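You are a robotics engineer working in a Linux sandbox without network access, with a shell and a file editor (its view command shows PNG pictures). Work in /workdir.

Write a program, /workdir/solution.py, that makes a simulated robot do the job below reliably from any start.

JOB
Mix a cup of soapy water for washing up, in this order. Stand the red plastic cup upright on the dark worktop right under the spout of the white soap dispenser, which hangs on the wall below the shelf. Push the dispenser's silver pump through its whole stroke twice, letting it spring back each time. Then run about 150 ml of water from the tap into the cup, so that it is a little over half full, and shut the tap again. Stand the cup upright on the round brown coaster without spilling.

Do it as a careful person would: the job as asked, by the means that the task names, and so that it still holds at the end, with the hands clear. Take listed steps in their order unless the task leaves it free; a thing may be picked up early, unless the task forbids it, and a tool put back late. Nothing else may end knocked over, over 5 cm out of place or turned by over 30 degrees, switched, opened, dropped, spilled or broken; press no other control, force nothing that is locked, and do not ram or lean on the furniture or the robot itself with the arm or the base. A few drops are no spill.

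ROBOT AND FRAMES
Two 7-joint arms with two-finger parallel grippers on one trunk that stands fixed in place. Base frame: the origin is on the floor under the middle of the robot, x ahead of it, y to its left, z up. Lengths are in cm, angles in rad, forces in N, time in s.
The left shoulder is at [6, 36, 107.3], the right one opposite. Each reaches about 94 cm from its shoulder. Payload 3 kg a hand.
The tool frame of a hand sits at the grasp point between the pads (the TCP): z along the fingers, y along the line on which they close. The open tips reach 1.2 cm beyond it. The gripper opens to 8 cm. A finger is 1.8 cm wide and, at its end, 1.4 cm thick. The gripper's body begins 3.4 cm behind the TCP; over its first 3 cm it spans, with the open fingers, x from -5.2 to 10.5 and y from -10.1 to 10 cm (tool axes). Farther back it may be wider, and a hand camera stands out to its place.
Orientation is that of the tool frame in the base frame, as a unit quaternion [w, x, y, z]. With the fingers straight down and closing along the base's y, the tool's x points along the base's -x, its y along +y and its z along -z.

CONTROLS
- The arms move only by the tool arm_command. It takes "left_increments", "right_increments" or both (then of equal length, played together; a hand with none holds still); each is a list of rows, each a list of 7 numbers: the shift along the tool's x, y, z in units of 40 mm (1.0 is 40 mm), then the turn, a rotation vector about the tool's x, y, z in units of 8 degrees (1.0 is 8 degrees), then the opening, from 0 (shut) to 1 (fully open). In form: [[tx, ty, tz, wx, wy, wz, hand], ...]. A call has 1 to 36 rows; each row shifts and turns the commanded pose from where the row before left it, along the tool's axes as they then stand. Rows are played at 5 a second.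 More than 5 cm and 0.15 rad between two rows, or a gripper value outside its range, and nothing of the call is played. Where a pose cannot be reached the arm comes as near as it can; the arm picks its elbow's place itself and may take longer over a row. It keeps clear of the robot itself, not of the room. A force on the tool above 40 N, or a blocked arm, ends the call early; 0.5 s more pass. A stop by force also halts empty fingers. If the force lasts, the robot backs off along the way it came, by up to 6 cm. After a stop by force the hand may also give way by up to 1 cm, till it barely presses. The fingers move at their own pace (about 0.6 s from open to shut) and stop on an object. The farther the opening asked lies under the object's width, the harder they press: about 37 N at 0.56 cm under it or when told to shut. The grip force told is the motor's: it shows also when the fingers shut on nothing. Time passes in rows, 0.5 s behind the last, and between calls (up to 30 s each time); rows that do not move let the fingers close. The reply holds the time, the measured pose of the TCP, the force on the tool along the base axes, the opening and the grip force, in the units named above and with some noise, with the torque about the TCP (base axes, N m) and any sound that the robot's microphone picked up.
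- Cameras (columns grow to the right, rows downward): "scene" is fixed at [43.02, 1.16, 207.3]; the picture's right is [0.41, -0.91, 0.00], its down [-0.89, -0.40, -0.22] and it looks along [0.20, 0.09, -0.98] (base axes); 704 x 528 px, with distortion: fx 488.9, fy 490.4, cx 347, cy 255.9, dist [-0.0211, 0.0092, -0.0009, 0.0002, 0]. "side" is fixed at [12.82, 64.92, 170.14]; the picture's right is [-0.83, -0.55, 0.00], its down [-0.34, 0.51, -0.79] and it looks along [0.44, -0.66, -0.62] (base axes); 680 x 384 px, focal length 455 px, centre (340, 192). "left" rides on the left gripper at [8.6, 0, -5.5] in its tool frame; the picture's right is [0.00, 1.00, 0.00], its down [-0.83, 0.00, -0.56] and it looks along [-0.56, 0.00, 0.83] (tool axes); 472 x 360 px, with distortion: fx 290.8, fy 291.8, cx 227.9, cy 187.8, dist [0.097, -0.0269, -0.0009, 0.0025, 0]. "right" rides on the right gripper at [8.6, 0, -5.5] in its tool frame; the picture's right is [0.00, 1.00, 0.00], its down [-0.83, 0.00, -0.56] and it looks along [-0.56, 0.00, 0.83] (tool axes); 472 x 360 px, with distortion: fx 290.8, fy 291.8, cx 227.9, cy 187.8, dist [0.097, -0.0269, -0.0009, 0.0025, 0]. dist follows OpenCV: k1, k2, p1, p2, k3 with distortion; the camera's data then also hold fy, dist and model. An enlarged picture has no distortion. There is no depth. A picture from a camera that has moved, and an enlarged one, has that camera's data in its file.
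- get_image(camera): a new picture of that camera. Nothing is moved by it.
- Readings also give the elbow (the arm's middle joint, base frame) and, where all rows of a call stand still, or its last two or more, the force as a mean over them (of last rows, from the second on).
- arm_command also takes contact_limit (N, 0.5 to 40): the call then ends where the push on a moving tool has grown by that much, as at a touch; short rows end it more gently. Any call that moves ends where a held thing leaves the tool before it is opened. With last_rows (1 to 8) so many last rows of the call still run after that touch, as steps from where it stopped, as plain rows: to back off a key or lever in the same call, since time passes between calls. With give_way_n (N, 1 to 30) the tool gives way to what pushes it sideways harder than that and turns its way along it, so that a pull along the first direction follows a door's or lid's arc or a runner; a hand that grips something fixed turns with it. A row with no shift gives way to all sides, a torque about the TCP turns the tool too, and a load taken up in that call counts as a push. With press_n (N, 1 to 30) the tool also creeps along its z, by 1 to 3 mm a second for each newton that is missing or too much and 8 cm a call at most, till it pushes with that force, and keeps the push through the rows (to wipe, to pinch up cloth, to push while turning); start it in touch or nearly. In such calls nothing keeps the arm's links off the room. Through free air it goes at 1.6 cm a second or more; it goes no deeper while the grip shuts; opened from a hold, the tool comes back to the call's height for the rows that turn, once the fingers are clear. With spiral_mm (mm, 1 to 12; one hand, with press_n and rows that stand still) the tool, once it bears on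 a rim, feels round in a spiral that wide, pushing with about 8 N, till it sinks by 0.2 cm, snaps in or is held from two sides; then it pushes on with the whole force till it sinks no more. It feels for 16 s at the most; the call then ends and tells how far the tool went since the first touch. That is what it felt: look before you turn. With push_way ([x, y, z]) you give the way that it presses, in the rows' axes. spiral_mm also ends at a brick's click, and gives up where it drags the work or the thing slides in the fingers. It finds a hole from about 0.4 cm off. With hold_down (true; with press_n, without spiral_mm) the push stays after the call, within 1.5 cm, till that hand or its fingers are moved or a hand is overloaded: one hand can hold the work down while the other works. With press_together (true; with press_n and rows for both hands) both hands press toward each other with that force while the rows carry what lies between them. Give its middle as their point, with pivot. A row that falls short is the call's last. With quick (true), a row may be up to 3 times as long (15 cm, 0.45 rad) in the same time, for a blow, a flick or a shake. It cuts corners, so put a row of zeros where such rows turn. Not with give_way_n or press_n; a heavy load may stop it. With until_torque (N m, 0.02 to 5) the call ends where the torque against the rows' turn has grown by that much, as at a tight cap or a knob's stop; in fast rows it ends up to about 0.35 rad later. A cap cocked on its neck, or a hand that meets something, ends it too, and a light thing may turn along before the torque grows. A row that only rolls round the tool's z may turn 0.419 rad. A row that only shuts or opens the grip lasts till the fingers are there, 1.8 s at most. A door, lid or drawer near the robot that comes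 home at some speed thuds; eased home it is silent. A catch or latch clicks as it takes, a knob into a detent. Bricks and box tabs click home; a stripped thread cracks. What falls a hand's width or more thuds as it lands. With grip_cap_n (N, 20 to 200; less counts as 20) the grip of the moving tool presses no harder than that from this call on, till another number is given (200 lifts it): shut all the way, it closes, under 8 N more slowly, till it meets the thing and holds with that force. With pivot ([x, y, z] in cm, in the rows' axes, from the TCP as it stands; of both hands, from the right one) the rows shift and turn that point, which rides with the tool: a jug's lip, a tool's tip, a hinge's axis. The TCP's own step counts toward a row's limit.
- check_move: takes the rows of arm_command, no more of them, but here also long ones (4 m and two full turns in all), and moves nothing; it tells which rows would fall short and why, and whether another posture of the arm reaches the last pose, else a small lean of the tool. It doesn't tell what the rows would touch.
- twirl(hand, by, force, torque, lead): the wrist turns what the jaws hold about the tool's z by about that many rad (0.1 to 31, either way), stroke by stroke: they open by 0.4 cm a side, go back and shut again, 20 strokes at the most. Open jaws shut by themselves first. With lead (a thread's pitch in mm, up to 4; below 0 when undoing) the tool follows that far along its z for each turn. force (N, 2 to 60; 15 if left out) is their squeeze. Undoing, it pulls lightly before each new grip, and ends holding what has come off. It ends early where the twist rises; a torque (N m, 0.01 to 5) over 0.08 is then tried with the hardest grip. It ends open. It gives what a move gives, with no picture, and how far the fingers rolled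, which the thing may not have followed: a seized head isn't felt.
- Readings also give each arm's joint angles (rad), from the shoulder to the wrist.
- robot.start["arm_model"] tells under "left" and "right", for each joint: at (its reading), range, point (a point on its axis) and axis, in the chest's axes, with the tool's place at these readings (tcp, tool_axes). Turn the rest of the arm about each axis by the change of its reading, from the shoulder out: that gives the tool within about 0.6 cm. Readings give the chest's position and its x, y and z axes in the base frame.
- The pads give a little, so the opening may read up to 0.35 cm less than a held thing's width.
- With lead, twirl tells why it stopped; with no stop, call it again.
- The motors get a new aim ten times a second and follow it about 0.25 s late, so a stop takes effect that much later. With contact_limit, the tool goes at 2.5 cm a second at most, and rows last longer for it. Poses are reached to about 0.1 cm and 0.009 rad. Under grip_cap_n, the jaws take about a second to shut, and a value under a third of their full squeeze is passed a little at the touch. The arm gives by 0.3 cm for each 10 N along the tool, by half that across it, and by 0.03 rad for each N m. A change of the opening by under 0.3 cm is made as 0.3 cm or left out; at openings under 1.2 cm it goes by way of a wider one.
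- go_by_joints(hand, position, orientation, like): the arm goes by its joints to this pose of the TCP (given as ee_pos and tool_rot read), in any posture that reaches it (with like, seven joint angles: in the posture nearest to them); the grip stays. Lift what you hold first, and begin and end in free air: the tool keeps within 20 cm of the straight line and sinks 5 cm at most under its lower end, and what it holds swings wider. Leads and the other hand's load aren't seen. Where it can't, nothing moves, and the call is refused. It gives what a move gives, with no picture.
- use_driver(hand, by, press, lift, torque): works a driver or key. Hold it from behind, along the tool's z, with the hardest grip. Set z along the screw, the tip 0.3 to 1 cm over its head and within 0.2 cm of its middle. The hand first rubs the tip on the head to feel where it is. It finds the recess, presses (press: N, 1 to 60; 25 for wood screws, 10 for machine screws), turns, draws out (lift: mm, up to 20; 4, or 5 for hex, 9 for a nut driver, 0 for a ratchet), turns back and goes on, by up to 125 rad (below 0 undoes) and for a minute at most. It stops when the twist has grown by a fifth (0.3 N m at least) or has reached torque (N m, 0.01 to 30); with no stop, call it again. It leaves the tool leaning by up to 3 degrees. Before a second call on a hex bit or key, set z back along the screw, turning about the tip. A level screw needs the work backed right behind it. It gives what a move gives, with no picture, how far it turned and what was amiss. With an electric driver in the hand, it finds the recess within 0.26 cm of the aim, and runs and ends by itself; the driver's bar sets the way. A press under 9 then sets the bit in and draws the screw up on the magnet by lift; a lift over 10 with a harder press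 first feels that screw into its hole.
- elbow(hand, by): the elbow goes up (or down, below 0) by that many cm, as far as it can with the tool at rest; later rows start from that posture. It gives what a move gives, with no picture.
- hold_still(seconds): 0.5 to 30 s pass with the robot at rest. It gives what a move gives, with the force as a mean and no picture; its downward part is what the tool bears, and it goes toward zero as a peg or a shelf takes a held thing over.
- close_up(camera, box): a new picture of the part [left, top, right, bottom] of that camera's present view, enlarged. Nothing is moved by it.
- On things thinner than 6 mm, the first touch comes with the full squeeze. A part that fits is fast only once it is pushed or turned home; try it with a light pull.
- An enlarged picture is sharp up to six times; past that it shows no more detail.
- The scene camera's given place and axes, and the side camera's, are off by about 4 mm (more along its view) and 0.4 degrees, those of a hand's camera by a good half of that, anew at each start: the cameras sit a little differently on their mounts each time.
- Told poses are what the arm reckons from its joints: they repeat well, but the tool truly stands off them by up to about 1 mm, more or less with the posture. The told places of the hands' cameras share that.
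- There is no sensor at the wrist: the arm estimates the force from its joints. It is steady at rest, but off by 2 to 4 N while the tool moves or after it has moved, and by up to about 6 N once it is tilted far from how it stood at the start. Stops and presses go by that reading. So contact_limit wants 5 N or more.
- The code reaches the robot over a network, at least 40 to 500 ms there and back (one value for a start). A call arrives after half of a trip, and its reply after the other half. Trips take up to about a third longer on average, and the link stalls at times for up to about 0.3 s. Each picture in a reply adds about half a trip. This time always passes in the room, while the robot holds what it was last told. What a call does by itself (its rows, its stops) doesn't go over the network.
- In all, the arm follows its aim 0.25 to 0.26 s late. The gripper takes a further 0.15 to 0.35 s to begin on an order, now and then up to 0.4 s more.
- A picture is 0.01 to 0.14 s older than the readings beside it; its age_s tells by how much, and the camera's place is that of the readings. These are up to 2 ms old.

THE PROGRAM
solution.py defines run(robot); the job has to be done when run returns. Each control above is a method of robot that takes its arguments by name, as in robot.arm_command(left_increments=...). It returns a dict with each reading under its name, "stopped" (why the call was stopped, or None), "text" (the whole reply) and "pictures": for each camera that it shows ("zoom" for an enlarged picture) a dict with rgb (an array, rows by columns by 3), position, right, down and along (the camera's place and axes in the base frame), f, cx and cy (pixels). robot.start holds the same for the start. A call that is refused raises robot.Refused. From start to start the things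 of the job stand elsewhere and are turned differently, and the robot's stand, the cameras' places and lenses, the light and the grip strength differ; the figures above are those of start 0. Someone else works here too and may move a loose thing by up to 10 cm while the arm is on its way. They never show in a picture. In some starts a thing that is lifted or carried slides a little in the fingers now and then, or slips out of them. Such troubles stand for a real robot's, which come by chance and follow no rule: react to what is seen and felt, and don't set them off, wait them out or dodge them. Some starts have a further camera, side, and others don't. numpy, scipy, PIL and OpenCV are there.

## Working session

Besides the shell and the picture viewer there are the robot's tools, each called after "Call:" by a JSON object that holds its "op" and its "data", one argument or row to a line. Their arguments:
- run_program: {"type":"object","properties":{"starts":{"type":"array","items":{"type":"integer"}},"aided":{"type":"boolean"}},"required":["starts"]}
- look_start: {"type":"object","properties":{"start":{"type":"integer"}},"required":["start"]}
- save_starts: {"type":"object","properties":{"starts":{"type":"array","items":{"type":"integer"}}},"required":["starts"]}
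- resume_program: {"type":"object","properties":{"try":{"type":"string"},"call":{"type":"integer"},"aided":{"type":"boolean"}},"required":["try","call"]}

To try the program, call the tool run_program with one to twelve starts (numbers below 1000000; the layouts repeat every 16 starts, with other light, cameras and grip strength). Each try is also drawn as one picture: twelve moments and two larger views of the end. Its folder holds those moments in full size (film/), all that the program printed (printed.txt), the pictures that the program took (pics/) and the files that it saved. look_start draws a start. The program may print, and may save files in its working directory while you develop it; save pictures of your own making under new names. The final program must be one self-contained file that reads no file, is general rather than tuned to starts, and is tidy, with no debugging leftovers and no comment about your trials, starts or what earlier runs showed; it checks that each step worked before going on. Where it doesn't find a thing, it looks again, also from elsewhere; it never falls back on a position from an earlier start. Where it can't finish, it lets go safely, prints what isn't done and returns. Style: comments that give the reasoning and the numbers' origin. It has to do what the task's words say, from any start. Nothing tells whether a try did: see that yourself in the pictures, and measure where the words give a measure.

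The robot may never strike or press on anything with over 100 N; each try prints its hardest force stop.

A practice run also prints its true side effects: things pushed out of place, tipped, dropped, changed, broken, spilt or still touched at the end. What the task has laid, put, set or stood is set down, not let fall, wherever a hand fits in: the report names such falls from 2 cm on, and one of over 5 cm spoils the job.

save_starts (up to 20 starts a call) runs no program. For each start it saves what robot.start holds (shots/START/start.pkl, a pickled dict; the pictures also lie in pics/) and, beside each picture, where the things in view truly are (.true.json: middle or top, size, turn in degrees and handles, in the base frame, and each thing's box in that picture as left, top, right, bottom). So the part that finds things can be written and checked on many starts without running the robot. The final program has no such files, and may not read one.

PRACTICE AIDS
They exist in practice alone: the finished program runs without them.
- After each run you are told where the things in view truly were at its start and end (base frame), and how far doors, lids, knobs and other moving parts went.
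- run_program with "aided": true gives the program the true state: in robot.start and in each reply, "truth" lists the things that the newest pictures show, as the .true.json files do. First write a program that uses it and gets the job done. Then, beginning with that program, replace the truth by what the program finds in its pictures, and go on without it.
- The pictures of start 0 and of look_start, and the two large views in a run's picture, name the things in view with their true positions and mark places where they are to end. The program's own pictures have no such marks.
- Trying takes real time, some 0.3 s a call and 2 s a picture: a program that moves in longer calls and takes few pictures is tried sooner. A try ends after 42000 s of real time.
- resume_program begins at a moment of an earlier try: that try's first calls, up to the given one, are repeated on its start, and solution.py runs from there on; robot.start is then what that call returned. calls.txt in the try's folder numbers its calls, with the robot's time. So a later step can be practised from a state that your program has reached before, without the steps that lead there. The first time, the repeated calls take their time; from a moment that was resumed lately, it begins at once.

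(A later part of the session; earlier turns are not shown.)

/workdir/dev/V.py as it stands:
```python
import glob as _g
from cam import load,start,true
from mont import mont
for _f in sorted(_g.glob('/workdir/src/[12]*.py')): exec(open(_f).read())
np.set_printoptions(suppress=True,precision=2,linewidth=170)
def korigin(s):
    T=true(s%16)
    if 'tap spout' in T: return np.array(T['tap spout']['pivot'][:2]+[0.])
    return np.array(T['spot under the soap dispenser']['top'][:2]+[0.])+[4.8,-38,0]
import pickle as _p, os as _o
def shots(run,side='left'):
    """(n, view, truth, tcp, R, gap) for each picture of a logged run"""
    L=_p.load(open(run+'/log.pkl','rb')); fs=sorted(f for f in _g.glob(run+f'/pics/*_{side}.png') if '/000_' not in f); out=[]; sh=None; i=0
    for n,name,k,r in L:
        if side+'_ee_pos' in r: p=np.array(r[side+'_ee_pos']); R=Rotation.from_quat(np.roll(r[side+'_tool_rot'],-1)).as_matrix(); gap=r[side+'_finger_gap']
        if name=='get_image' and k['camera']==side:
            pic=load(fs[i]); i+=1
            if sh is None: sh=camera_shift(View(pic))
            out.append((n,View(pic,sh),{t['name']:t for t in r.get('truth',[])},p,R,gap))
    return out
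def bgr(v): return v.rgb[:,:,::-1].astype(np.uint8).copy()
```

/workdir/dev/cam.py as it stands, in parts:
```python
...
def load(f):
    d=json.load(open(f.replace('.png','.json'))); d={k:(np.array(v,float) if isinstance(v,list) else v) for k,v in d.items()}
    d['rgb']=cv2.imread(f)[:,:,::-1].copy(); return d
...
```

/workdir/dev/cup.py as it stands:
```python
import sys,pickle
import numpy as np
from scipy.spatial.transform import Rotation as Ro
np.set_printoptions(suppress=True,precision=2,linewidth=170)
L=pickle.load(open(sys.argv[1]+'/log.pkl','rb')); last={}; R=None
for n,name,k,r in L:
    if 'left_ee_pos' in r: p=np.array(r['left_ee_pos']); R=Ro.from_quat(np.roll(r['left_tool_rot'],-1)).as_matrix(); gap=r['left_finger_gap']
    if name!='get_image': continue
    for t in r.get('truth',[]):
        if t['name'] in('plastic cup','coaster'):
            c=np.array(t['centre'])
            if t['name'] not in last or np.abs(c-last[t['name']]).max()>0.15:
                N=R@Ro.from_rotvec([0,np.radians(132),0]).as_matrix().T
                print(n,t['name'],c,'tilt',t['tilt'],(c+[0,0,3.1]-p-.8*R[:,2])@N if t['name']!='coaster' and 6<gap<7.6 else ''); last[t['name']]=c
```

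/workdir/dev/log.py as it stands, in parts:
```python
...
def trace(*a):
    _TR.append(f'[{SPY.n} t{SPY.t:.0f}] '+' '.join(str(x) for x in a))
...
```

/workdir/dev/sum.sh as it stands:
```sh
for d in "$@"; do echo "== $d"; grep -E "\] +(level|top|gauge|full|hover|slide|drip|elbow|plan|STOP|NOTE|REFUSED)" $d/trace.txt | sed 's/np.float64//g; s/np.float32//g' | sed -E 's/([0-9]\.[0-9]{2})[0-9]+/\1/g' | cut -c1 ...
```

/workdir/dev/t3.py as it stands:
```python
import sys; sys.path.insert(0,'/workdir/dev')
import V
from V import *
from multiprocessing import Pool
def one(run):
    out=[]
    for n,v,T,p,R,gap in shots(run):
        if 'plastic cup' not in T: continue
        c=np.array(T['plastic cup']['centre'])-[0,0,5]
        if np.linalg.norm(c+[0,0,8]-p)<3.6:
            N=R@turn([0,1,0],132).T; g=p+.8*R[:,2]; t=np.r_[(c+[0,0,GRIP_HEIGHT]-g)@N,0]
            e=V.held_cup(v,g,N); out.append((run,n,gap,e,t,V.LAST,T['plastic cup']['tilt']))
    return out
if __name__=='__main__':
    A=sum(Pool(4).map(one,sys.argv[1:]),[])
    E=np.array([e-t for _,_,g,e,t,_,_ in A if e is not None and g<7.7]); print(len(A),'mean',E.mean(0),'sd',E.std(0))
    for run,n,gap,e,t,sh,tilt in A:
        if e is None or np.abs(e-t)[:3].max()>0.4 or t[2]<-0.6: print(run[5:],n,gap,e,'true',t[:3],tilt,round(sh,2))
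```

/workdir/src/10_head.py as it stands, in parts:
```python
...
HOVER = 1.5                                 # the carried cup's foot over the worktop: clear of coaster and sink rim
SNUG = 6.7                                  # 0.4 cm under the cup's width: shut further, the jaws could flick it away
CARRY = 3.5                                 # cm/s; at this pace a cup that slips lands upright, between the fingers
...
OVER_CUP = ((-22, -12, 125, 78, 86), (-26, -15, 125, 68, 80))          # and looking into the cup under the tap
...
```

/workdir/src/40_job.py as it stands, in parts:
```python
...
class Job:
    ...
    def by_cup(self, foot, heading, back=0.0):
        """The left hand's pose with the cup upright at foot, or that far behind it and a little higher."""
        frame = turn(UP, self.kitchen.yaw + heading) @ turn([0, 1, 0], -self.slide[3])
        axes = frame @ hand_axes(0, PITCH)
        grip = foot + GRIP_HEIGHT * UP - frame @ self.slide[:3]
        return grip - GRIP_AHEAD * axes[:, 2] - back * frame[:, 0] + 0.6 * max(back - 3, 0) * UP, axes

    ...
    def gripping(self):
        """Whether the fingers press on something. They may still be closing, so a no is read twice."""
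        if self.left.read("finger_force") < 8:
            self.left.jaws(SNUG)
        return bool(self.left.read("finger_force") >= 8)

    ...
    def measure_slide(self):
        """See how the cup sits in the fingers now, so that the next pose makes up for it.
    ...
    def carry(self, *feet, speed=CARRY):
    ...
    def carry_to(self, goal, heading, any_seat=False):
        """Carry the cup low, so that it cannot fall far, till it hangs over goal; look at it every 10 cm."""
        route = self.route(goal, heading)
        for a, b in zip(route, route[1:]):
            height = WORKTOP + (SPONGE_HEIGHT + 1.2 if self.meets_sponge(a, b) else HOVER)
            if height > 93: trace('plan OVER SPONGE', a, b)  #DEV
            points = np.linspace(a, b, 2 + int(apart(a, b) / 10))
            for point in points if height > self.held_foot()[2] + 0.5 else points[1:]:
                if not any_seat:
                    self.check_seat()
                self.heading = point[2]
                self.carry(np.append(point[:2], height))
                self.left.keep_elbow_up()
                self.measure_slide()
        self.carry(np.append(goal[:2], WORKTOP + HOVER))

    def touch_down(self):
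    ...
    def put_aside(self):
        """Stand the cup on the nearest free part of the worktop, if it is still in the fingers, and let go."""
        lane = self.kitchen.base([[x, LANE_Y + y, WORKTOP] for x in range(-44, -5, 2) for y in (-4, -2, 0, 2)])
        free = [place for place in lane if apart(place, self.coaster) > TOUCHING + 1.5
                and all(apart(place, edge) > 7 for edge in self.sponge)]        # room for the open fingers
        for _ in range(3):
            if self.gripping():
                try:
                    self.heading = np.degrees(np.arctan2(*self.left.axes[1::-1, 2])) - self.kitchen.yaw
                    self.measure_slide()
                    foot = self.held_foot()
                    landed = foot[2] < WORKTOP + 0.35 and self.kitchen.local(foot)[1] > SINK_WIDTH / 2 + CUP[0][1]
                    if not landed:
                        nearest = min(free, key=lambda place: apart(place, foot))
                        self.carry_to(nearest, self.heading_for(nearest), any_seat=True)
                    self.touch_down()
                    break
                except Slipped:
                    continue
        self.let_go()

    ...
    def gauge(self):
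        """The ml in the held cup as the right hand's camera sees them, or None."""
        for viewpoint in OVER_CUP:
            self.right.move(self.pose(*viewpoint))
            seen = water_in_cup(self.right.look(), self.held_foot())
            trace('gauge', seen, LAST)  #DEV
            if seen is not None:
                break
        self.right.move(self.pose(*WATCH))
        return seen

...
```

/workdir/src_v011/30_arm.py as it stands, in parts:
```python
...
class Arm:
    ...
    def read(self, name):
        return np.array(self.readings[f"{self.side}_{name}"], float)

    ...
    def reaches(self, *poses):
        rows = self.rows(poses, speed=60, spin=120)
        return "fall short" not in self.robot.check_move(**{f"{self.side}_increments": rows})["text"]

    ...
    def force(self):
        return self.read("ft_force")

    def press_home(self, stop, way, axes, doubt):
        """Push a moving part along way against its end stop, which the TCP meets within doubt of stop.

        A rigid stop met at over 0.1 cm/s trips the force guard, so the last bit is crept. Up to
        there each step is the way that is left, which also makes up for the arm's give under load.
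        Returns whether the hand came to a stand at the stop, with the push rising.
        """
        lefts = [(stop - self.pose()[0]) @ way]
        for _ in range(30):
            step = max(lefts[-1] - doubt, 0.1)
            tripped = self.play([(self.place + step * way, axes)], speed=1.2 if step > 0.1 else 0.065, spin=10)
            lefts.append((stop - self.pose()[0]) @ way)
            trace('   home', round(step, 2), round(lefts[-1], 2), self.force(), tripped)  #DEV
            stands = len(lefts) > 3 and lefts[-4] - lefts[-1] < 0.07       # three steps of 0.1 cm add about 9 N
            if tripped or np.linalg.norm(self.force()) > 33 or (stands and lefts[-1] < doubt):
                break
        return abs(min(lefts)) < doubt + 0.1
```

Call:
{"op": "run_program", "data": {
  "starts": [48,53,54,55,56,57,58,59,60,61],
  "aided": true
}}

```text
start 48: the program ran to its end; ended at 333 s after 207 calls; force stops 0; side effects: none; picture: runs/021_start48/film.png
truly, at the start (base frame, cm): plastic cup middle [44.4, 17.7, 96.0], turned 91.0 degrees; spot under the soap dispenser top [78.0, 21.0, 91.0], turned -90.0 degrees; dish soap pump middle [79.4, 21.0, 121.9], slid to -0.0 (shut 0.0, open 1.1); coaster middle [62.9, 25.2, 91.3], turned 157.0 degrees; tap spout middle [75.0, -17.0, 118.2], turned to 0.0 degrees (shut 0.0, open 60.0); tumbler middle [77.6, 28.0, 161.6], turned -90.0 degrees; kitchen timer middle [75.6, 38.0, 158.7], turned -90.0 degrees; tumbler middle [77.6, 19.0, 161.6], turned -90.0 degrees; tumbler middle [77.6, 10.0, 161.6], turned -90.0 degrees
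truly, at the end (base frame, cm): plastic cup middle [62.7, 25.2, 96.6], turned 107.0 degrees; spot under the soap dispenser top [78.0, 21.0, 91.0], turned -90.0 degrees; dish soap pump middle [79.4, 21.0, 121.9], slid to -0.0 (shut 0.0, open 1.1); coaster middle [62.9, 25.2, 91.3], turned 157.0 degrees; tap spout middle [75.0, -17.0, 118.2], turned to -0.0 degrees (shut 0.0, open 60.0); tumbler middle [77.6, 19.0, 161.6], turned -90.0 degrees; tumbler middle [77.6, 28.0, 161.6], turned -90.0 degrees; tumbler middle [77.6, 10.0, 161.6], turned -90.0 degrees; kitchen timer middle [75.6, 38.0, 158.7], turned -90.0 degrees; tap lever middle [82.8, -23.0, 98.2], turned to 0.0 degrees (shut 0.0, open 40.0); sponge middle [51.6, 33.0, 92.6]
truly, parts that move: dish soap pump slides from 0 (shut) to 11 (open) mm: -0 at the start, -0 to 11 on the way, -0 at the end; tap spout turns from 0 (shut) to 60 (open) degrees: 0 at the start, 0 to 0 on the way, -0 at the end; tap lever turns from 0 (shut) to 40 (open) degrees: 0 at the start, 0 to 4.3 on the way, 0 at the end
The cup of soapy water stands on the coaster.

start 53: the program ran to its end; ended at 408 s after 250 calls; force stops 0; side effects: none; picture: runs/021_start53/film.png
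truly, at the start (base frame, cm): plastic cup middle [31.8, 29.2, 96.0], turned -141.0 degrees; spot under the soap dispenser top [73.0, 21.0, 91.0], turned -90.0 degrees; dish soap pump middle [74.4, 21.0, 121.9], slid to -0.0 (shut 0.0, open 1.1); coaster middle [37.0, 16.8, 91.3], turned -172.0 degrees; kitchen timer middle [70.6, 38.0, 158.7], turned -90.0 degrees; tumbler middle [72.6, 28.0, 161.6], turned -90.0 degrees; dial middle [70.6, 38.0, 161.8], turned to 0.0 degrees (shut 0.0, open 355.0); tumbler middle [72.6, 19.0, 161.6], turned -90.0 degrees; sponge middle [43.0, 33.0, 92.6]
truly, at the end (base frame, cm): plastic cup middle [37.2, 16.8, 96.6], turned 147.0 degrees; spot under the soap dispenser top [73.0, 21.0, 91.0], turned -90.0 degrees; dish soap pump middle [74.4, 21.0, 121.9], slid to -0.0 (shut 0.0, open 1.1); coaster middle [37.0, 16.8, 91.3], turned -172.0 degrees; tap spout middle [70.0, -17.0, 118.2], turned to -0.0 degrees (shut 0.0, open 60.0); tumbler middle [72.6, 19.0, 161.6], turned -90.0 degrees; tumbler middle [72.6, 28.0, 161.6], turned -90.0 degrees; kitchen timer middle [70.6, 38.0, 158.7], turned -90.0 degrees; tap lever middle [77.8, -23.0, 98.2], turned to 0.0 degrees (shut 0.0, open 40.0); dial middle [70.6, 38.0, 161.8], turned to 0.0 degrees (shut 0.0, open 355.0); sponge middle [43.0, 33.0, 92.6]; ice tub lid middle [52.0, -75.0, 94.3], turned -90.0 degrees
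truly, parts that move: dish soap pump slides from 0 (shut) to 11 (open) mm: -0 at the start, -0 to 11 on the way, -0 at the end; dial turns from 0 (shut) to 355 (open) degrees: 0 at the start, 0 to 0 on the way, 0 at the end; tap spout turns from 0 (shut) to 60 (open) degrees: 0 at the start, 0 to 0 on the way, -0 at the end; tap lever turns from 0 (shut) to 40 (open) degrees: 0 at the start, 0 to 4.1 on the way, 0 at the end; top sink unit drawer slides from 0 (shut) to 475 (open) mm: 0 at the start, 0 to 0 on the way, 0 at the end
The cup of soapy water stands on the coaster.

start 54: the program ran to its end; ended at 384 s after 258 calls; force stops 0; side effects: none; picture: runs/021_start54/film.png
truly, at the start (base frame, cm): plastic cup middle [36.6, 18.9, 96.0], turned -73.0 degrees; spot under the soap dispenser top [83.0, 11.0, 91.0], turned -90.0 degrees; dish soap pump middle [84.4, 11.0, 121.9], slid to -0.0 (shut 0.0, open 1.1); coaster middle [77.2, 9.0, 91.3], turned -3.0 degrees; tap spout middle [80.0, -27.0, 118.2], turned to 0.0 degrees (shut 0.0, open 60.0); sponge middle [47.3, 23.0, 92.6]; kitchen timer middle [80.6, 28.0, 158.7], turned -90.0 degrees; tumbler middle [82.6, 18.0, 161.6], turned -90.0 degrees
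truly, at the end (base frame, cm): plastic cup middle [75.4, 8.2, 96.6], turned -120.0 degrees; spot under the soap dispenser top [83.0, 11.0, 91.0], turned -90.0 degrees; dish soap pump middle [84.4, 11.0, 121.9], slid to -0.0 (shut 0.0, open 1.1); coaster middle [75.6, 8.3, 91.3], turned -3.0 degrees; tap spout middle [80.0, -27.0, 118.2], turned to 0.0 degrees (shut 0.0, open 60.0); tumbler middle [82.6, 9.0, 161.6], turned -90.0 degrees; tumbler middle [82.6, 18.0, 161.6], turned -90.0 degrees; tumbler middle [82.6, 0.0, 161.6], turned -90.0 degrees; tap lever middle [87.8, -33.0, 98.2], turned to -0.0 degrees (shut 0.0, open 40.0); kitchen timer middle [80.6, 28.0, 158.7], turned -90.0 degrees; sponge middle [47.3, 23.0, 92.6]; ice tub lid middle [62.0, -85.0, 94.3], turned -90.0 degrees
truly, parts that move: dish soap pump slides from 0 (shut) to 11 (open) mm: -0 at the start, -0 to 11 on the way, -0 at the end; tap spout turns from 0 (shut) to 60 (open) degrees: 0 at the start, 0 to 0 on the way, 0 at the end; tap lever turns from 0 (shut) to 40 (open) degrees: 0 at the start, 0 to 4.5 on the way, -0 at the end; top sink unit drawer slides from 0 (shut) to 475 (open) mm: 0 at the start, 0 to 0 on the way, 0 at the end
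The cup of soapy water stands on the coaster.

start 55: the program ran to its end; ended at 350 s after 239 calls; force stops 1, the hardest at 40 N; side effects: none; picture: runs/021_start55/film.png
truly, at the start (base frame, cm): plastic cup middle [33.7, 18.2, 96.0], turned -110.0 degrees; spot under the soap dispenser top [78.0, 21.0, 91.0], turned -90.0 degrees; dish soap pump middle [79.4, 21.0, 121.9], slid to -0.0 (shut 0.0, open 1.1); coaster middle [51.2, 22.6, 91.3], turned -109.0 degrees; tumbler middle [77.6, 19.0, 161.6], turned -90.0 degrees; tumbler middle [77.6, 10.0, 161.6], turned -90.0 degrees
truly, at the end (base frame, cm): plastic cup middle [51.0, 22.5, 96.6], turned -110.0 degrees; spot under the soap dispenser top [78.0, 21.0, 91.0], turned -90.0 degrees; dish soap pump middle [79.4, 21.0, 121.9], slid to -0.0 (shut 0.0, open 1.1); coaster middle [51.2, 22.6, 91.3], turned -109.0 degrees; tap spout middle [75.0, -17.0, 118.2], turned to 0.0 degrees (shut 0.0, open 60.0); tumbler middle [77.6, 19.0, 161.6], turned -90.0 degrees; tumbler middle [77.6, 10.0, 161.6], turned -90.0 degrees; tap lever middle [82.8, -23.0, 98.2], turned to 0.0 degrees (shut 0.0, open 40.0); sponge middle [39.1, 33.0, 92.6]
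truly, parts that move: dish soap pump slides from 0 (shut) to 11 (open) mm: -0 at the start, -0 to 11 on the way, -0 at the end; tap spout turns from 0 (shut) to 60 (open) degrees: 0 at the start, 0 to 0 on the way, 0 at the end; tap lever turns from 0 (shut) to 40 (open) degrees: 0 at the start, 0 to 4.5 on the way, 0 at the end; top sink unit drawer slides from 0 (shut) to 475 (open) mm: 0 at the start, 0 to 0 on the way, 0 at the end
The cup of soapy water stands on the coaster.

start 56: the program ran to its end; ended at 522 s after 285 calls; force stops 0; side effects: none; picture: runs/021_start56/film.png
truly, at the start (base frame, cm): plastic cup middle [35.1, 11.3, 96.0], turned -23.0 degrees; spot under the soap dispenser top [73.0, 16.0, 91.0], turned -90.0 degrees; dish soap pump middle [74.4, 16.0, 121.9], slid to -0.0 (shut 0.0, open 1.1); coaster middle [78.1, 17.3, 91.3], turned 13.0 degrees; tumbler middle [72.6, 14.0, 161.6], turned -90.0 degrees; tumbler middle [72.6, 23.0, 161.6], turned -90.0 degrees; kitchen timer middle [70.6, 33.0, 158.7], turned -90.0 degrees; dial middle [70.6, 33.0, 161.8], turned to 0.0 degrees (shut 0.0, open 355.0); tumbler middle [72.6, 5.0, 161.6], turned -90.0 degrees
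truly, at the end (base frame, cm): plastic cup middle [79.4, 19.9, 96.6], turned 4.0 degrees; spot under the soap dispenser top [73.0, 16.0, 91.0], turned -90.0 degrees; dish soap pump middle [74.4, 16.0, 121.9], slid to -0.0 (shut 0.0, open 1.1); coaster middle [79.4, 20.4, 91.3], turned 13.0 degrees; tap spout middle [70.0, -22.0, 118.2], turned to -0.0 degrees (shut 0.0, open 60.0); tumbler middle [72.6, 14.0, 161.6], turned -90.0 degrees; tumbler middle [72.6, 23.0, 161.6], turned -90.0 degrees; tumbler middle [72.6, 5.0, 161.6], turned -90.0 degrees; tap lever middle [77.8, -28.0, 98.2], turned to 0.0 degrees (shut 0.0, open 40.0); kitchen timer middle [70.6, 33.0, 158.7], turned -90.0 degrees; dial middle [70.6, 33.0, 161.8], turned to 0.0 degrees (shut 0.0, open 355.0); sponge middle [46.3, 28.0, 92.6]
truly, parts that move: dish soap pump slides from 0 (shut) to 11 (open) mm: -0 at the start, -0 to 11 on the way, -0 at the end; dial turns from 0 (shut) to 355 (open) degrees: 0 at the start, 0 to 0 on the way, 0 at the end; tap spout turns from 0 (shut) to 60 (open) degrees: 0 at the start, 0 to 0 on the way, -0 at the end; tap lever turns from 0 (shut) to 40 (open) degrees: 0 at the start, 0 to 4.9 on the way, 0 at the end
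Taking a fresh grip: the cup slid in the fingers.
The cup of soapy water stands on the coaster.

start 57: the program ran to its end; ended at 392 s after 240 calls; force stops 0; side effects: none; picture: runs/021_start57/film.png
truly, at the start (base frame, cm): plastic cup middle [44.2, 16.5, 96.0], turned -90.0 degrees; spot under the soap dispenser top [83.0, 21.0, 91.0], turned -90.0 degrees; dish soap pump middle [84.4, 21.0, 121.9], slid to -0.0 (shut 0.0, open 1.1); coaster middle [59.4, 24.9, 91.3], turned 124.0 degrees
truly, at the end (base frame, cm): plastic cup middle [59.0, 24.8, 96.6], turned -72.0 degrees; spot under the soap dispenser top [83.0, 21.0, 91.0], turned -90.0 degrees; dish soap pump middle [84.4, 21.0, 121.9], slid to -0.0 (shut 0.0, open 1.1); coaster middle [59.4, 24.9, 91.3], turned 124.0 degrees; tap spout middle [80.0, -17.0, 118.2], turned to 0.0 degrees (shut 0.0, open 60.0); tumbler middle [82.6, 10.0, 161.6], turned -90.0 degrees; tap lever middle [87.8, -23.0, 98.2], turned to 0.0 degrees (shut 0.0, open 40.0); sponge middle [45.3, 33.0, 92.6]; ice tub lid middle [62.0, -75.0, 94.3], turned -90.0 degrees
truly, parts that move: dish soap pump slides from 0 (shut) to 11 (open) mm: -0 at the start, -0 to 11 on the way, -0 at the end; tap spout turns from 0 (shut) to 60 (open) degrees: 0 at the start, 0 to 0 on the way, 0 at the end; tap lever turns from 0 (shut) to 40 (open) degrees: 0 at the start, 0 to 3.8 on the way, 0 at the end
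The cup of soapy water stands on the coaster.

start 58: the program ran to its end; ended at 398 s after 243 calls; force stops 0; side effects: none; picture: runs/021_start58/film.png
truly, at the start (base frame, cm): plastic cup middle [48.0, 10.7, 96.0], turned -81.0 degrees; spot under the soap dispenser top [78.0, 16.0, 91.0], turned -90.0 degrees; dish soap pump middle [79.4, 16.0, 121.9], slid to -0.0 (shut 0.0, open 1.1); coaster middle [74.5, 13.7, 91.3], turned 118.0 degrees; tumbler middle [77.6, 5.0, 161.6], turned -90.0 degrees; tap spout middle [75.0, -22.0, 118.2], turned to 0.0 degrees (shut 0.0, open 60.0)
truly, at the end (base frame, cm): plastic cup middle [72.8, 12.5, 96.6], turned -78.0 degrees; spot under the soap dispenser top [78.0, 16.0, 91.0], turned -90.0 degrees; dish soap pump middle [79.4, 16.0, 121.9], slid to -0.0 (shut 0.0, open 1.1); coaster middle [72.0, 12.1, 91.3], turned 115.0 degrees; tap spout middle [75.0, -22.0, 118.2], turned to -0.0 degrees (shut 0.0, open 60.0); tumbler middle [77.6, 5.0, 161.6], turned -90.0 degrees; tap lever middle [82.8, -28.0, 98.2], turned to -0.0 degrees (shut 0.0, open 40.0); sponge middle [52.0, 28.0, 92.6]
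truly, parts that move: dish soap pump slides from 0 (shut) to 11 (open) mm: -0 at the start, -0 to 11 on the way, -0 at the end; tap spout turns from 0 (shut) to 60 (open) degrees: 0 at the start, 0 to 0 on the way, -0 at the end; tap lever turns from 0 (shut) to 40 (open) degrees: 0 at the start, 0 to 4.5 on the way, -0 at the end
The cup of soapy water stands on the coaster.

start 59: the program ran to its end; ended at 350 s after 239 calls; force stops 0; side effects: none; picture: runs/021_start59/film.png
truly, at the start (base frame, cm): plastic cup middle [34.6, 14.5, 96.0], turned -113.0 degrees; spot under the soap dispenser top [73.0, 16.0, 91.0], turned -90.0 degrees; dish soap pump middle [74.4, 16.0, 121.9], slid to -0.0 (shut 0.0, open 1.1); coaster middle [53.0, 16.0, 91.3], turned -148.0 degrees; kitchen timer middle [70.6, 33.0, 158.7], turned -90.0 degrees; tumbler middle [72.6, 23.0, 161.6], turned -90.0 degrees; tap spout middle [70.0, -22.0, 118.2], turned to 0.0 degrees (shut 0.0, open 60.0); tumbler middle [72.6, 14.0, 161.6], turned -90.0 degrees; dial middle [70.6, 33.0, 161.8], turned to 0.0 degrees (shut 0.0, open 355.0); tumbler middle [72.6, 5.0, 161.6], turned -90.0 degrees
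truly, at the end (base frame, cm): plastic cup middle [52.4, 15.7, 96.6], turned -119.0 degrees; spot under the soap dispenser top [73.0, 16.0, 91.0], turned -90.0 degrees; dish soap pump middle [74.4, 16.0, 121.9], slid to -0.0 (shut 0.0, open 1.1); coaster middle [53.0, 16.0, 91.3], turned -148.0 degrees; tap spout middle [70.0, -22.0, 118.2], turned to -0.0 degrees (shut 0.0, open 60.0); tumbler middle [72.6, 14.0, 161.6], turned -90.0 degrees; tumbler middle [72.6, 23.0, 161.6], turned -90.0 degrees; tumbler middle [72.6, 5.0, 161.6], turned -90.0 degrees; tap lever middle [77.8, -28.0, 98.2], turned to 0.0 degrees (shut 0.0, open 40.0); kitchen timer middle [70.6, 33.0, 158.7], turned -90.0 degrees; dial middle [70.6, 33.0, 161.8], turned to 0.0 degrees (shut 0.0, open 355.0); sponge middle [37.5, 28.0, 92.6]; ice tub lid middle [52.0, -80.0, 94.3], turned -90.0 degrees
truly, parts that move: dish soap pump slides from 0 (shut) to 11 (open) mm: -0 at the start, -0 to 11 on the way, -0 at the end; tap spout turns from 0 (shut) to 60 (open) degrees: 0 at the start, 0 to 0 on the way, -0 at the end; dial turns from 0 (shut) to 355 (open) degrees: 0 at the start, 0 to 0 on the way, 0 at the end; tap lever turns from 0 (shut) to 40 (open) degrees: 0 at the start, 0 to 4.7 on the way, 0 at the end; top sink unit drawer slides from 0 (shut) to 475 (open) mm: 0 at the start, 0 to 0 on the way, 0 at the end
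The cup of soapy water stands on the coaster.

start 60: the program ran to its end; ended at 388 s after 267 calls; force stops 0; side effects: none; picture: runs/021_start60/film.png
truly, at the start (base frame, cm): plastic cup middle [44.4, 14.1, 96.0], turned 142.0 degrees; spot under the soap dispenser top [78.0, 21.0, 91.0], turned -90.0 degrees; dish soap pump middle [79.4, 21.0, 121.9], slid to -0.0 (shut 0.0, open 1.1); coaster middle [57.9, 19.7, 91.3], turned 94.0 degrees
truly, at the end (base frame, cm): plastic cup middle [57.8, 19.7, 96.6], turned 142.0 degrees; spot under the soap dispenser top [78.0, 21.0, 91.0], turned -90.0 degrees; dish soap pump middle [79.4, 21.0, 121.9], slid to -0.0 (shut 0.0, open 1.1); coaster middle [57.9, 19.7, 91.3], turned 94.0 degrees; tap spout middle [75.0, -17.0, 118.2], turned to -0.0 degrees (shut 0.0, open 60.0); tap lever middle [82.8, -23.0, 98.2], turned to 0.0 degrees (shut 0.0, open 40.0); sponge middle [48.3, 33.0, 92.6]; ice tub lid middle [57.0, -75.0, 94.3], turned -90.0 degrees
truly, parts that move: dish soap pump slides from 0 (shut) to 11 (open) mm: -0 at the start, -0 to 11 on the way, -0 at the end; tap spout turns from 0 (shut) to 60 (open) degrees: 0 at the start, 0 to 0 on the way, -0 at the end; tap lever turns from 0 (shut) to 40 (open) degrees: 0 at the start, 0 to 4.3 on the way, 0 at the end
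The cup of soapy water stands on the coaster.

start 61: the program ran to its end; ended at 337 s after 239 calls; force stops 0; side effects: none; picture: runs/021_start61/film.png
truly, at the start (base frame, cm): plastic cup middle [27.0, 18.5, 96.0], turned 71.0 degrees; spot under the soap dispenser top [73.0, 26.0, 91.0], turned -90.0 degrees; dish soap pump middle [74.4, 26.0, 121.9], slid to -0.0 (shut 0.0, open 1.1); coaster middle [53.8, 31.6, 91.3], turned 171.0 degrees; tap spout middle [70.0, -12.0, 118.2], turned to 0.0 degrees (shut 0.0, open 60.0); tumbler middle [72.6, 15.0, 161.6], turned -90.0 degrees
truly, at the end (base frame, cm): plastic cup middle [53.8, 31.2, 96.6], turned 99.0 degrees; spot under the soap dispenser top [73.0, 26.0, 91.0], turned -90.0 degrees; dish soap pump middle [74.4, 26.0, 121.9], slid to -0.0 (shut 0.0, open 1.1); coaster middle [53.8, 31.6, 91.3], turned 171.0 degrees; tap spout middle [70.0, -12.0, 118.2], turned to 0.0 degrees (shut 0.0, open 60.0); tumbler middle [72.6, 15.0, 161.6], turned -90.0 degrees; tap lever middle [77.8, -18.0, 98.2], turned to 0.0 degrees (shut 0.0, open 40.0); ice tub lid middle [52.0, -70.0, 94.3], turned -90.0 degrees; sponge middle [33.1, 38.0, 92.6]
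truly, parts that move: dish soap pump slides from 0 (shut) to 11 (open) mm: -0 at the start, -0 to 11 on the way, -0 at the end; tap spout turns from 0 (shut) to 60 (open) degrees: 0 at the start, 0 to 0 on the way, 0 at the end; tap lever turns from 0 (shut) to 40 (open) degrees: 0 at the start, 0 to 4.3 on the way, 0 at the end
The cup of soapy water stands on the coaster.
```

```bash
cd /workdir; cat > dev/brief.sh <<'E'
sh dev/sum.sh "$@" | grep -E "==|full|gauge|level|slide|SPONGE|STOP" | sed -E 's/\(\(.*//; s/^\[[^]]*\]//; s/STOP stopped in row [0-9]+ \((left|right) hand\): (.{22}).*/STOP \1 \2/' | tr '\n' ' ' | sed 's/== runs\//\n/g'; echo
E
sh dev/brief.sh runs/021_*; python3 - <<'E'
import pickle,numpy as np,glob
np.set_printoptions(suppress=True,precision=2,linewidth=170)
for d in sorted(glob.glob('runs/021_*')):
    L=pickle.load(open(d+'/log.pkl','rb'))
    r=next((r for n,name,k,r in L if name=='hold_still'),None)
    Q=np.array([r['left_joint angles'] for n,name,k,r in L if 'left_joint angles' in r and 6.9<r['left_finger_gap']<7.5])
    print(d[5:],np.array(r['left_joint angles']),np.array(r['left_elbow']).round(),'min q6',Q[:,5].min(),'max q7',Q[:,6].max())
E
grep -h between runs/021_*/trace.txt | cut -d' ' -f4- | tr '\n' ' '; grep -h hover runs/021_start58/trace.txt
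```

```text
021_start48  full 4.1 124  gauge 153.65   level 146.32  
021_start53  full 4.45 123  gauge 131.95   gauge 152.17   level 139.09  
021_start54  full 5.04 124  gauge 131.95     STOP right the held thing left th  gauge 149.24   level 147.78  
021_start55    STOP left the force on the tool   full 4.65 124  gauge 141.97   gauge 150.71   level 146.32  
021_start56  slide [ 0.25  0.2  -0.58  5.53]  slide [-0.06  0.12 -1.03 -4.68]  slide [-0.06  0.13 -1.03 -4.73]  slide [-0.05  0.12 -1.07 -5.56]  slide [-0.06  0.14 -1.05 -5.67]  full 5.9 128  gauge 136.22   gauge 155.12   level 150.71  
021_start57  full 4.22 123  gauge 122.11   gauge 152.17   level 146.32  
021_start58  full 5.05 124  gauge 134.80   gauge 150.71   slide [ 0.03  0.08  0.62 -3.77]  level 144.87  
021_start59  full 5.39 125  gauge 130.53   gauge 153.65   level 146.32  
021_start60  full 4.64 122  gauge 136.22   gauge 144.87   gauge 150.71   level 150.71  
021_start61  slide [ 0.08  0.11  0.38 -4.85]  full 4.74 126  gauge 129.12   gauge 149.24   slide [ 0.43 -0.05  0.7   1.48]  slide [ 0.47 -0.07  0.68  0.86]  slide [ 0.45 -0.14  0.75  1.16]  level 147.78  
021_start48 [ 0.64  0.53  0.02  1.8  -0.72 -0.04  0.69] [ 25.  22. 130.] min q6 -0.363 max q7 2.087
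021_start53 [ 2.85 -0.95 -1.89  1.84 -1.87  0.62  1.21] [ 34.  36. 124.] min q6 -0.099 max q7 2.07
021_start54 [ 0.67  0.87  0.14  1.24 -0.54  0.22  0.49] [ 28.  17. 121.] min q6 -0.201 max q7 1.754
021_start55 [-0.03  0.75  0.85  1.68 -1.56  0.33  1.12] [ 32.  30. 127.] min q6 0.047 max q7 2.082
021_start56 [ 0.47  0.56  0.33  1.71 -1.29  0.16  1.19] [ 26.  23. 130.] min q6 -0.045 max q7 2.082
021_start57 [ 0.25  0.71  0.47  1.57 -1.1   0.16  0.82] [ 31.  26. 126.] min q6 -0.072 max q7 2.091
021_start58 [ 0.41  0.67  0.37  1.57 -1.17  0.17  0.99] [ 28.  23. 127.] min q6 -0.054 max q7 2.086
021_start59 [ 0.44  0.57  0.36  1.7  -1.31  0.18  1.2 ] [ 26.  23. 130.] min q6 0.084 max q7 2.075
021_start60 [ 0.75  0.53 -0.06  1.83 -0.37 -0.06  0.38] [ 23.  21. 130.] min q6 -0.347 max q7 2.068
021_start61 [ 0.23  0.41  0.42  1.98 -1.2   0.07  1.04] [ 24.  28. 133.] min q6 -0.154 max q7 2.08
[-0.19  0.14  0.    0.38] [ 0.04 -0.07 -0.31  0.68] [-0.15  0.02  0.    0.25] [0.26 0.07 0.21 1.4 ] [-0.05 -0.01 -0.74 -0.82] [-0.26  0.2  -0.15  1.62] [-0.07 -0.04 -0.17  0.51] [ 0.07  0.05 -0.09  1.13] [-0.1   0.02 -0.27 -0.25] [ 0.03  0.04 -0.21  0.24] [-0.12 -0.06 -0.34  0.49] [-0.07 -0.22 -0.07  0.27] [0.03 0.22 0.07 1.45] [-0.13  0.11 -0.43  0.39] [ 0.   -0.16  0.21  0.81] [-0.   -0.01 -0.07  1.27] [-0.01 -0.06  0.01  1.7 ] [-0.03 -0.06  0.02  0.63] [-0.09 -0.   -0.04  1.43] [-0.07  0.22 -0.06  0.86] [ 0.14 -0.15 -0.51  0.32] [236 t383] hover 10.0 [72.31 12.1  91.  ] [72.41 12.1  91.  ] 31.597797851562508
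```

```bash
cd /workdir && python3 dev/t3.py runs/021_*; grep -B7 -A12 "STOP" runs/021_start54/trace.txt | cut -c1-130; python3 dev/cup.py runs/021_start58 | tail -5
```

```text
238 mean [-0.09 -0.03  0.03 -0.04] sd [0.08 0.05 0.08 1.39]
021_start54 26 8.0 [-0.05 -0.01 -0.74 -0.82] true [-0.15 -0.01  0.01] 0 0.68
021_start56 35 7.19 [ 0.25  0.2  -0.58  5.53] true [ 0.08  0.2  -0.68] 3 0.58
021_start56 37 7.19 [-0.06  0.12 -1.03 -4.68] true [ 0.3   0.15 -0.72] 5 0.59
021_start56 38 7.19 [-0.06  0.13 -1.03 -4.73] true [ 0.3   0.15 -0.72] 5 0.6
021_start56 41 7.19 [-0.05  0.12 -1.07 -5.56] true [-0.24  0.15 -0.66] 6 0.58
021_start56 43 7.19 [-0.06  0.14 -1.05 -5.67] true [-0.24  0.17 -0.7 ] 7 0.57
021_start61 109 7.99 [ 0.14 -0.15 -0.51  0.32] true [ 0.08 -0.11  0.18] 0 0.65
[213 t312]    home 0.1 -0.29 [-26.9   1.6   3.1] None
[214 t314]    home 0.1 -0.43 [-29.    4.8   4. ] None
[215 t317]    home 0.1 -0.57 [-28.5   5.3   5.3] None
[216 t319]    home 0.1 -0.64 [-27.2   6.6   4.8] None
[217 t321]    home 0.1 -0.65 [-30.2   7.1   5.3] None
[218 t323]    home 0.1 -0.81 [-28.4   8.2   4.3] None
[219 t325]    home 0.1 -0.87 [-30.1  10.    5.1] None
[220 t328]   STOP stopped in row 7 (right hand): the held thing left the tool; the commanded pose is now the measured one
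[220 t328]    home 0.1 -1.75 [-3.   3.8 -2. ] stopped in row 7 (right hand): the held thing left the tool; the commanded pose is n
[229 t340] drip 0.36
[235 t349] gauge 149.245946872492 (np.float32(0.10476707), np.float64(6.299999999999999), np.float64(10.199999999999998), np.float
[251 t371] hover 10.0 [75.34  8.45 91.  ] [75.64  8.35 91.  ] 19.016308593750004
[252 t375] down [ 0.   -0.06  0.09] [ 1.1 -0.8  0.8] True
[257 t382] down at [75.33  8.17 91.6 ] [75.52  8.33 91.  ]
[258 t384] level 147.7850010310817 (np.float32(0.061864104), np.float64(6.149999999999999), np.float64(10.099999999999998), np.flo
230 plastic cup [59.6 10.1 97.4] tilt 3 [0.39 0.12 0.68]
232 plastic cup [66.1 11.2 97.5] tilt 2 [0.31 0.09 0.73]
234 plastic cup [72.4 12.3 97.5] tilt 2 [0.31 0.07 0.66]
236 plastic cup [72.6 12.3 97.4] tilt 2 [0.29 0.1  0.61]
242 plastic cup [72.8 12.5 96.6] tilt 0 
```

```bash
cd /workdir && python3 - <<'E'
import pickle,numpy as np,glob
from scipy.spatial.transform import Rotation as Ro
np.set_printoptions(suppress=True,precision=2,linewidth=170)
for d in sorted(glob.glob('runs/021_*')):
    L=pickle.load(open(d+'/log.pkl','rb')); out=[]; last=None
    for n,name,k,r in L:
        if 'left_ee_pos' in r and 6.9<r['left_finger_gap']<7.5 and r['left_ee_pos'][1]<0:
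            p=np.array(r['left_ee_pos']); R=Ro.from_quat(np.roll(r['left_tool_rot'],-1)).as_matrix(); N=R@Ro.from_rotvec([0,np.radians(132),0]).as_matrix().T
            for t in r.get('truth',[]):
                if t['name']=='plastic cup':
                    out.append((r['clock'],(np.array(t['centre'])+[0,0,2.9]-p-.8*R[:,2])@N,t['tilt'],r['left_finger_gap'],r['left_finger_force']))
    idx=np.linspace(0,len(out)-1,7 if d[-2:] in('58','61') else 2).astype(int)
    print(d[5:],*[f'{out[i][0]:.0f}s {out[i][1][[0,2]]} {out[i][2]}° {out[i][3]} {out[i][4]} |' for i in idx])
E
for d in runs/021_*; do grep -B1 "\] drip" $d/trace.txt | grep home | awk '{printf "%s %s%s; ",$5,$6,$7}'; done
```

```text
021_start48 198s [0.02 0.05] 0° 7.11 16.2 | 302s [0.13 0.14] 1° 7.07 14.8 |
021_start53 216s [0.17 0.27] 1° 7.04 18.6 | 376s [0.18 0.35] 0° 7.04 18.4 |
021_start54 188s [-0.31 -0.16] 0° 7.14 20.4 | 361s [-0.28 -0.14] 1° 7.12 19.1 |
021_start55 173s [0.04 0.1 ] 0° 7.07 19.8 | 320s [0.09 0.11] 0° 7.07 19.7 |
021_start56 281s [-0.04 -0.05] 0° 7.11 18.0 | 480s [-0.1  -0.09] 1° 7.11 18.0 |
021_start57 198s [0.1  0.15] 0° 7.07 17.5 | 362s [0.04 0.13] 0° 7.07 17.2 |
021_start58 211s [0.05 0.19] 1° 7.13 18.7 | 238s [0.37 0.51] 3° 7.03 18.9 | 258s [0.37 0.52] 3° 7.08 19.8 | 283s [0.36 0.53] 3° 7.08 19.6 | 312s [0.33 0.51] 3° 7.08 19.6 | 337s [0.33 0.43] 3° 7.08 19.7 | 367s [0.15 0.42] 2° 7.08 19.5 |
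021_start59 183s [-0.09  0.06] 0° 7.08 19.5 | 326s [-0.06  0.06] 0° 7.1 20.2 |
021_start60 166s [-0.05  0.07] 0° 7.14 18.6 | 365s [-0.11  0.06] 0° 7.14 18.4 |
021_start61 166s [0.31 0.49] 2° 6.97 15.5 | 188s [0.35 0.57] 2° 6.98 15.9 | 207s [0.33 0.48] 2° 7.0 16.2 | 233s [0.33 0.49] 2° 7.0 16.1 | 255s [0.26 0.56] 2° 7.0 17.0 | 284s [0.33 0.51] 2° 7.0 16.7 | 308s [0.33 0.58] 2° 7.0 16.7 |
-0.07 [-27.80.2; -0.05 [-18.1.5; -0.12 [-16.6-4.3; -0.02 [-21.3.7; -1.75 [-3.3.8; -0.04 [-28.41.4; -0.06 [-25.8-0.7; -0.1 [-20.5-3.1; -0.29 [-32.9-0.7; -0.08 [-23.-0.7; -0.04 [-22.11.3; -0.08 [-18.8-2.7; -0.07 [-18.61.3; -0.03 [-22.1.9; -0.08 [-22.7-1.1; -0.05 [-23.1-1.1; -0.06 [-24.9-2.5; -0.02 [-22.2-1.1; -0.03 [-19.0.1; -0.04 [-22.1-3.1; -0.08 [-18.7-5.4; 
```

```bash
cd /workdir && python3 - <<'E'
def sub(path, old, new):
    s=open(path).read(); assert s.count(old)==1,(path,old,s.count(old)); open(path,'w').write(s.replace(old,new))
H='src/10_head.py'; J='src/40_job.py'; A='src/30_arm.py'
sub(A,'''            if tripped or np.linalg.norm(self.force()) > 33 or (stands and lefts[-1] < doubt):
                break
        return abs(min(lefts)) < doubt + 0.1
''','''            if tripped or np.linalg.norm(self.force()) > 33 or (stands and lefts[-1] < doubt):
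                return abs(min(lefts)) < doubt + 0.1
            if lefts[-1] < -doubt - 0.1:        # past the stop: the fingers are sliding off
                break
        return False
''')
sub(H,'''SNUG = 6.7                                  # 0.4 cm''','''SNUG = 6.6                                  # 0.5 cm''')
sub(J,'''("finger_force") < 8:''','''("finger_force") < 3:''')
sub(J,'''("finger_force") >= 8)''','''("finger_force") >= 3)''')
sub(J,'''                self.heading = point[2]
                self.carry(np.append(point[:2], height))
''','''                # The cup is round, so the heading may give way where the wrist's range runs out.
                foot = np.append(point[:2], height)
                self.heading = next((turned for turned in point[2] + np.array([0, 12, -12, 24])
                                     if self.left.reaches(self.by_cup(foot, turned))), point[2])
                if self.heading != point[2]: trace('slide HEADING', point, self.heading)  #DEV
                self.carry(foot)
''')
sub(J,'''        for viewpoint in OVER_CUP:
''','''        self.measure_slide()
        for viewpoint in OVER_CUP:
''')
sub(J,'''                    self.heading = np.degrees(np.arctan2(*self.left.axes[1::-1, 2])) - self.kitchen.yaw
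''','''                    # A move that was cut short has left its turn unfinished.
                    self.heading = np.degrees(np.arctan2(*self.left.axes[1::-1, 2])) - self.kitchen.yaw
''')
E
sh dev/build.sh
```

```text
1209 solution.py
```

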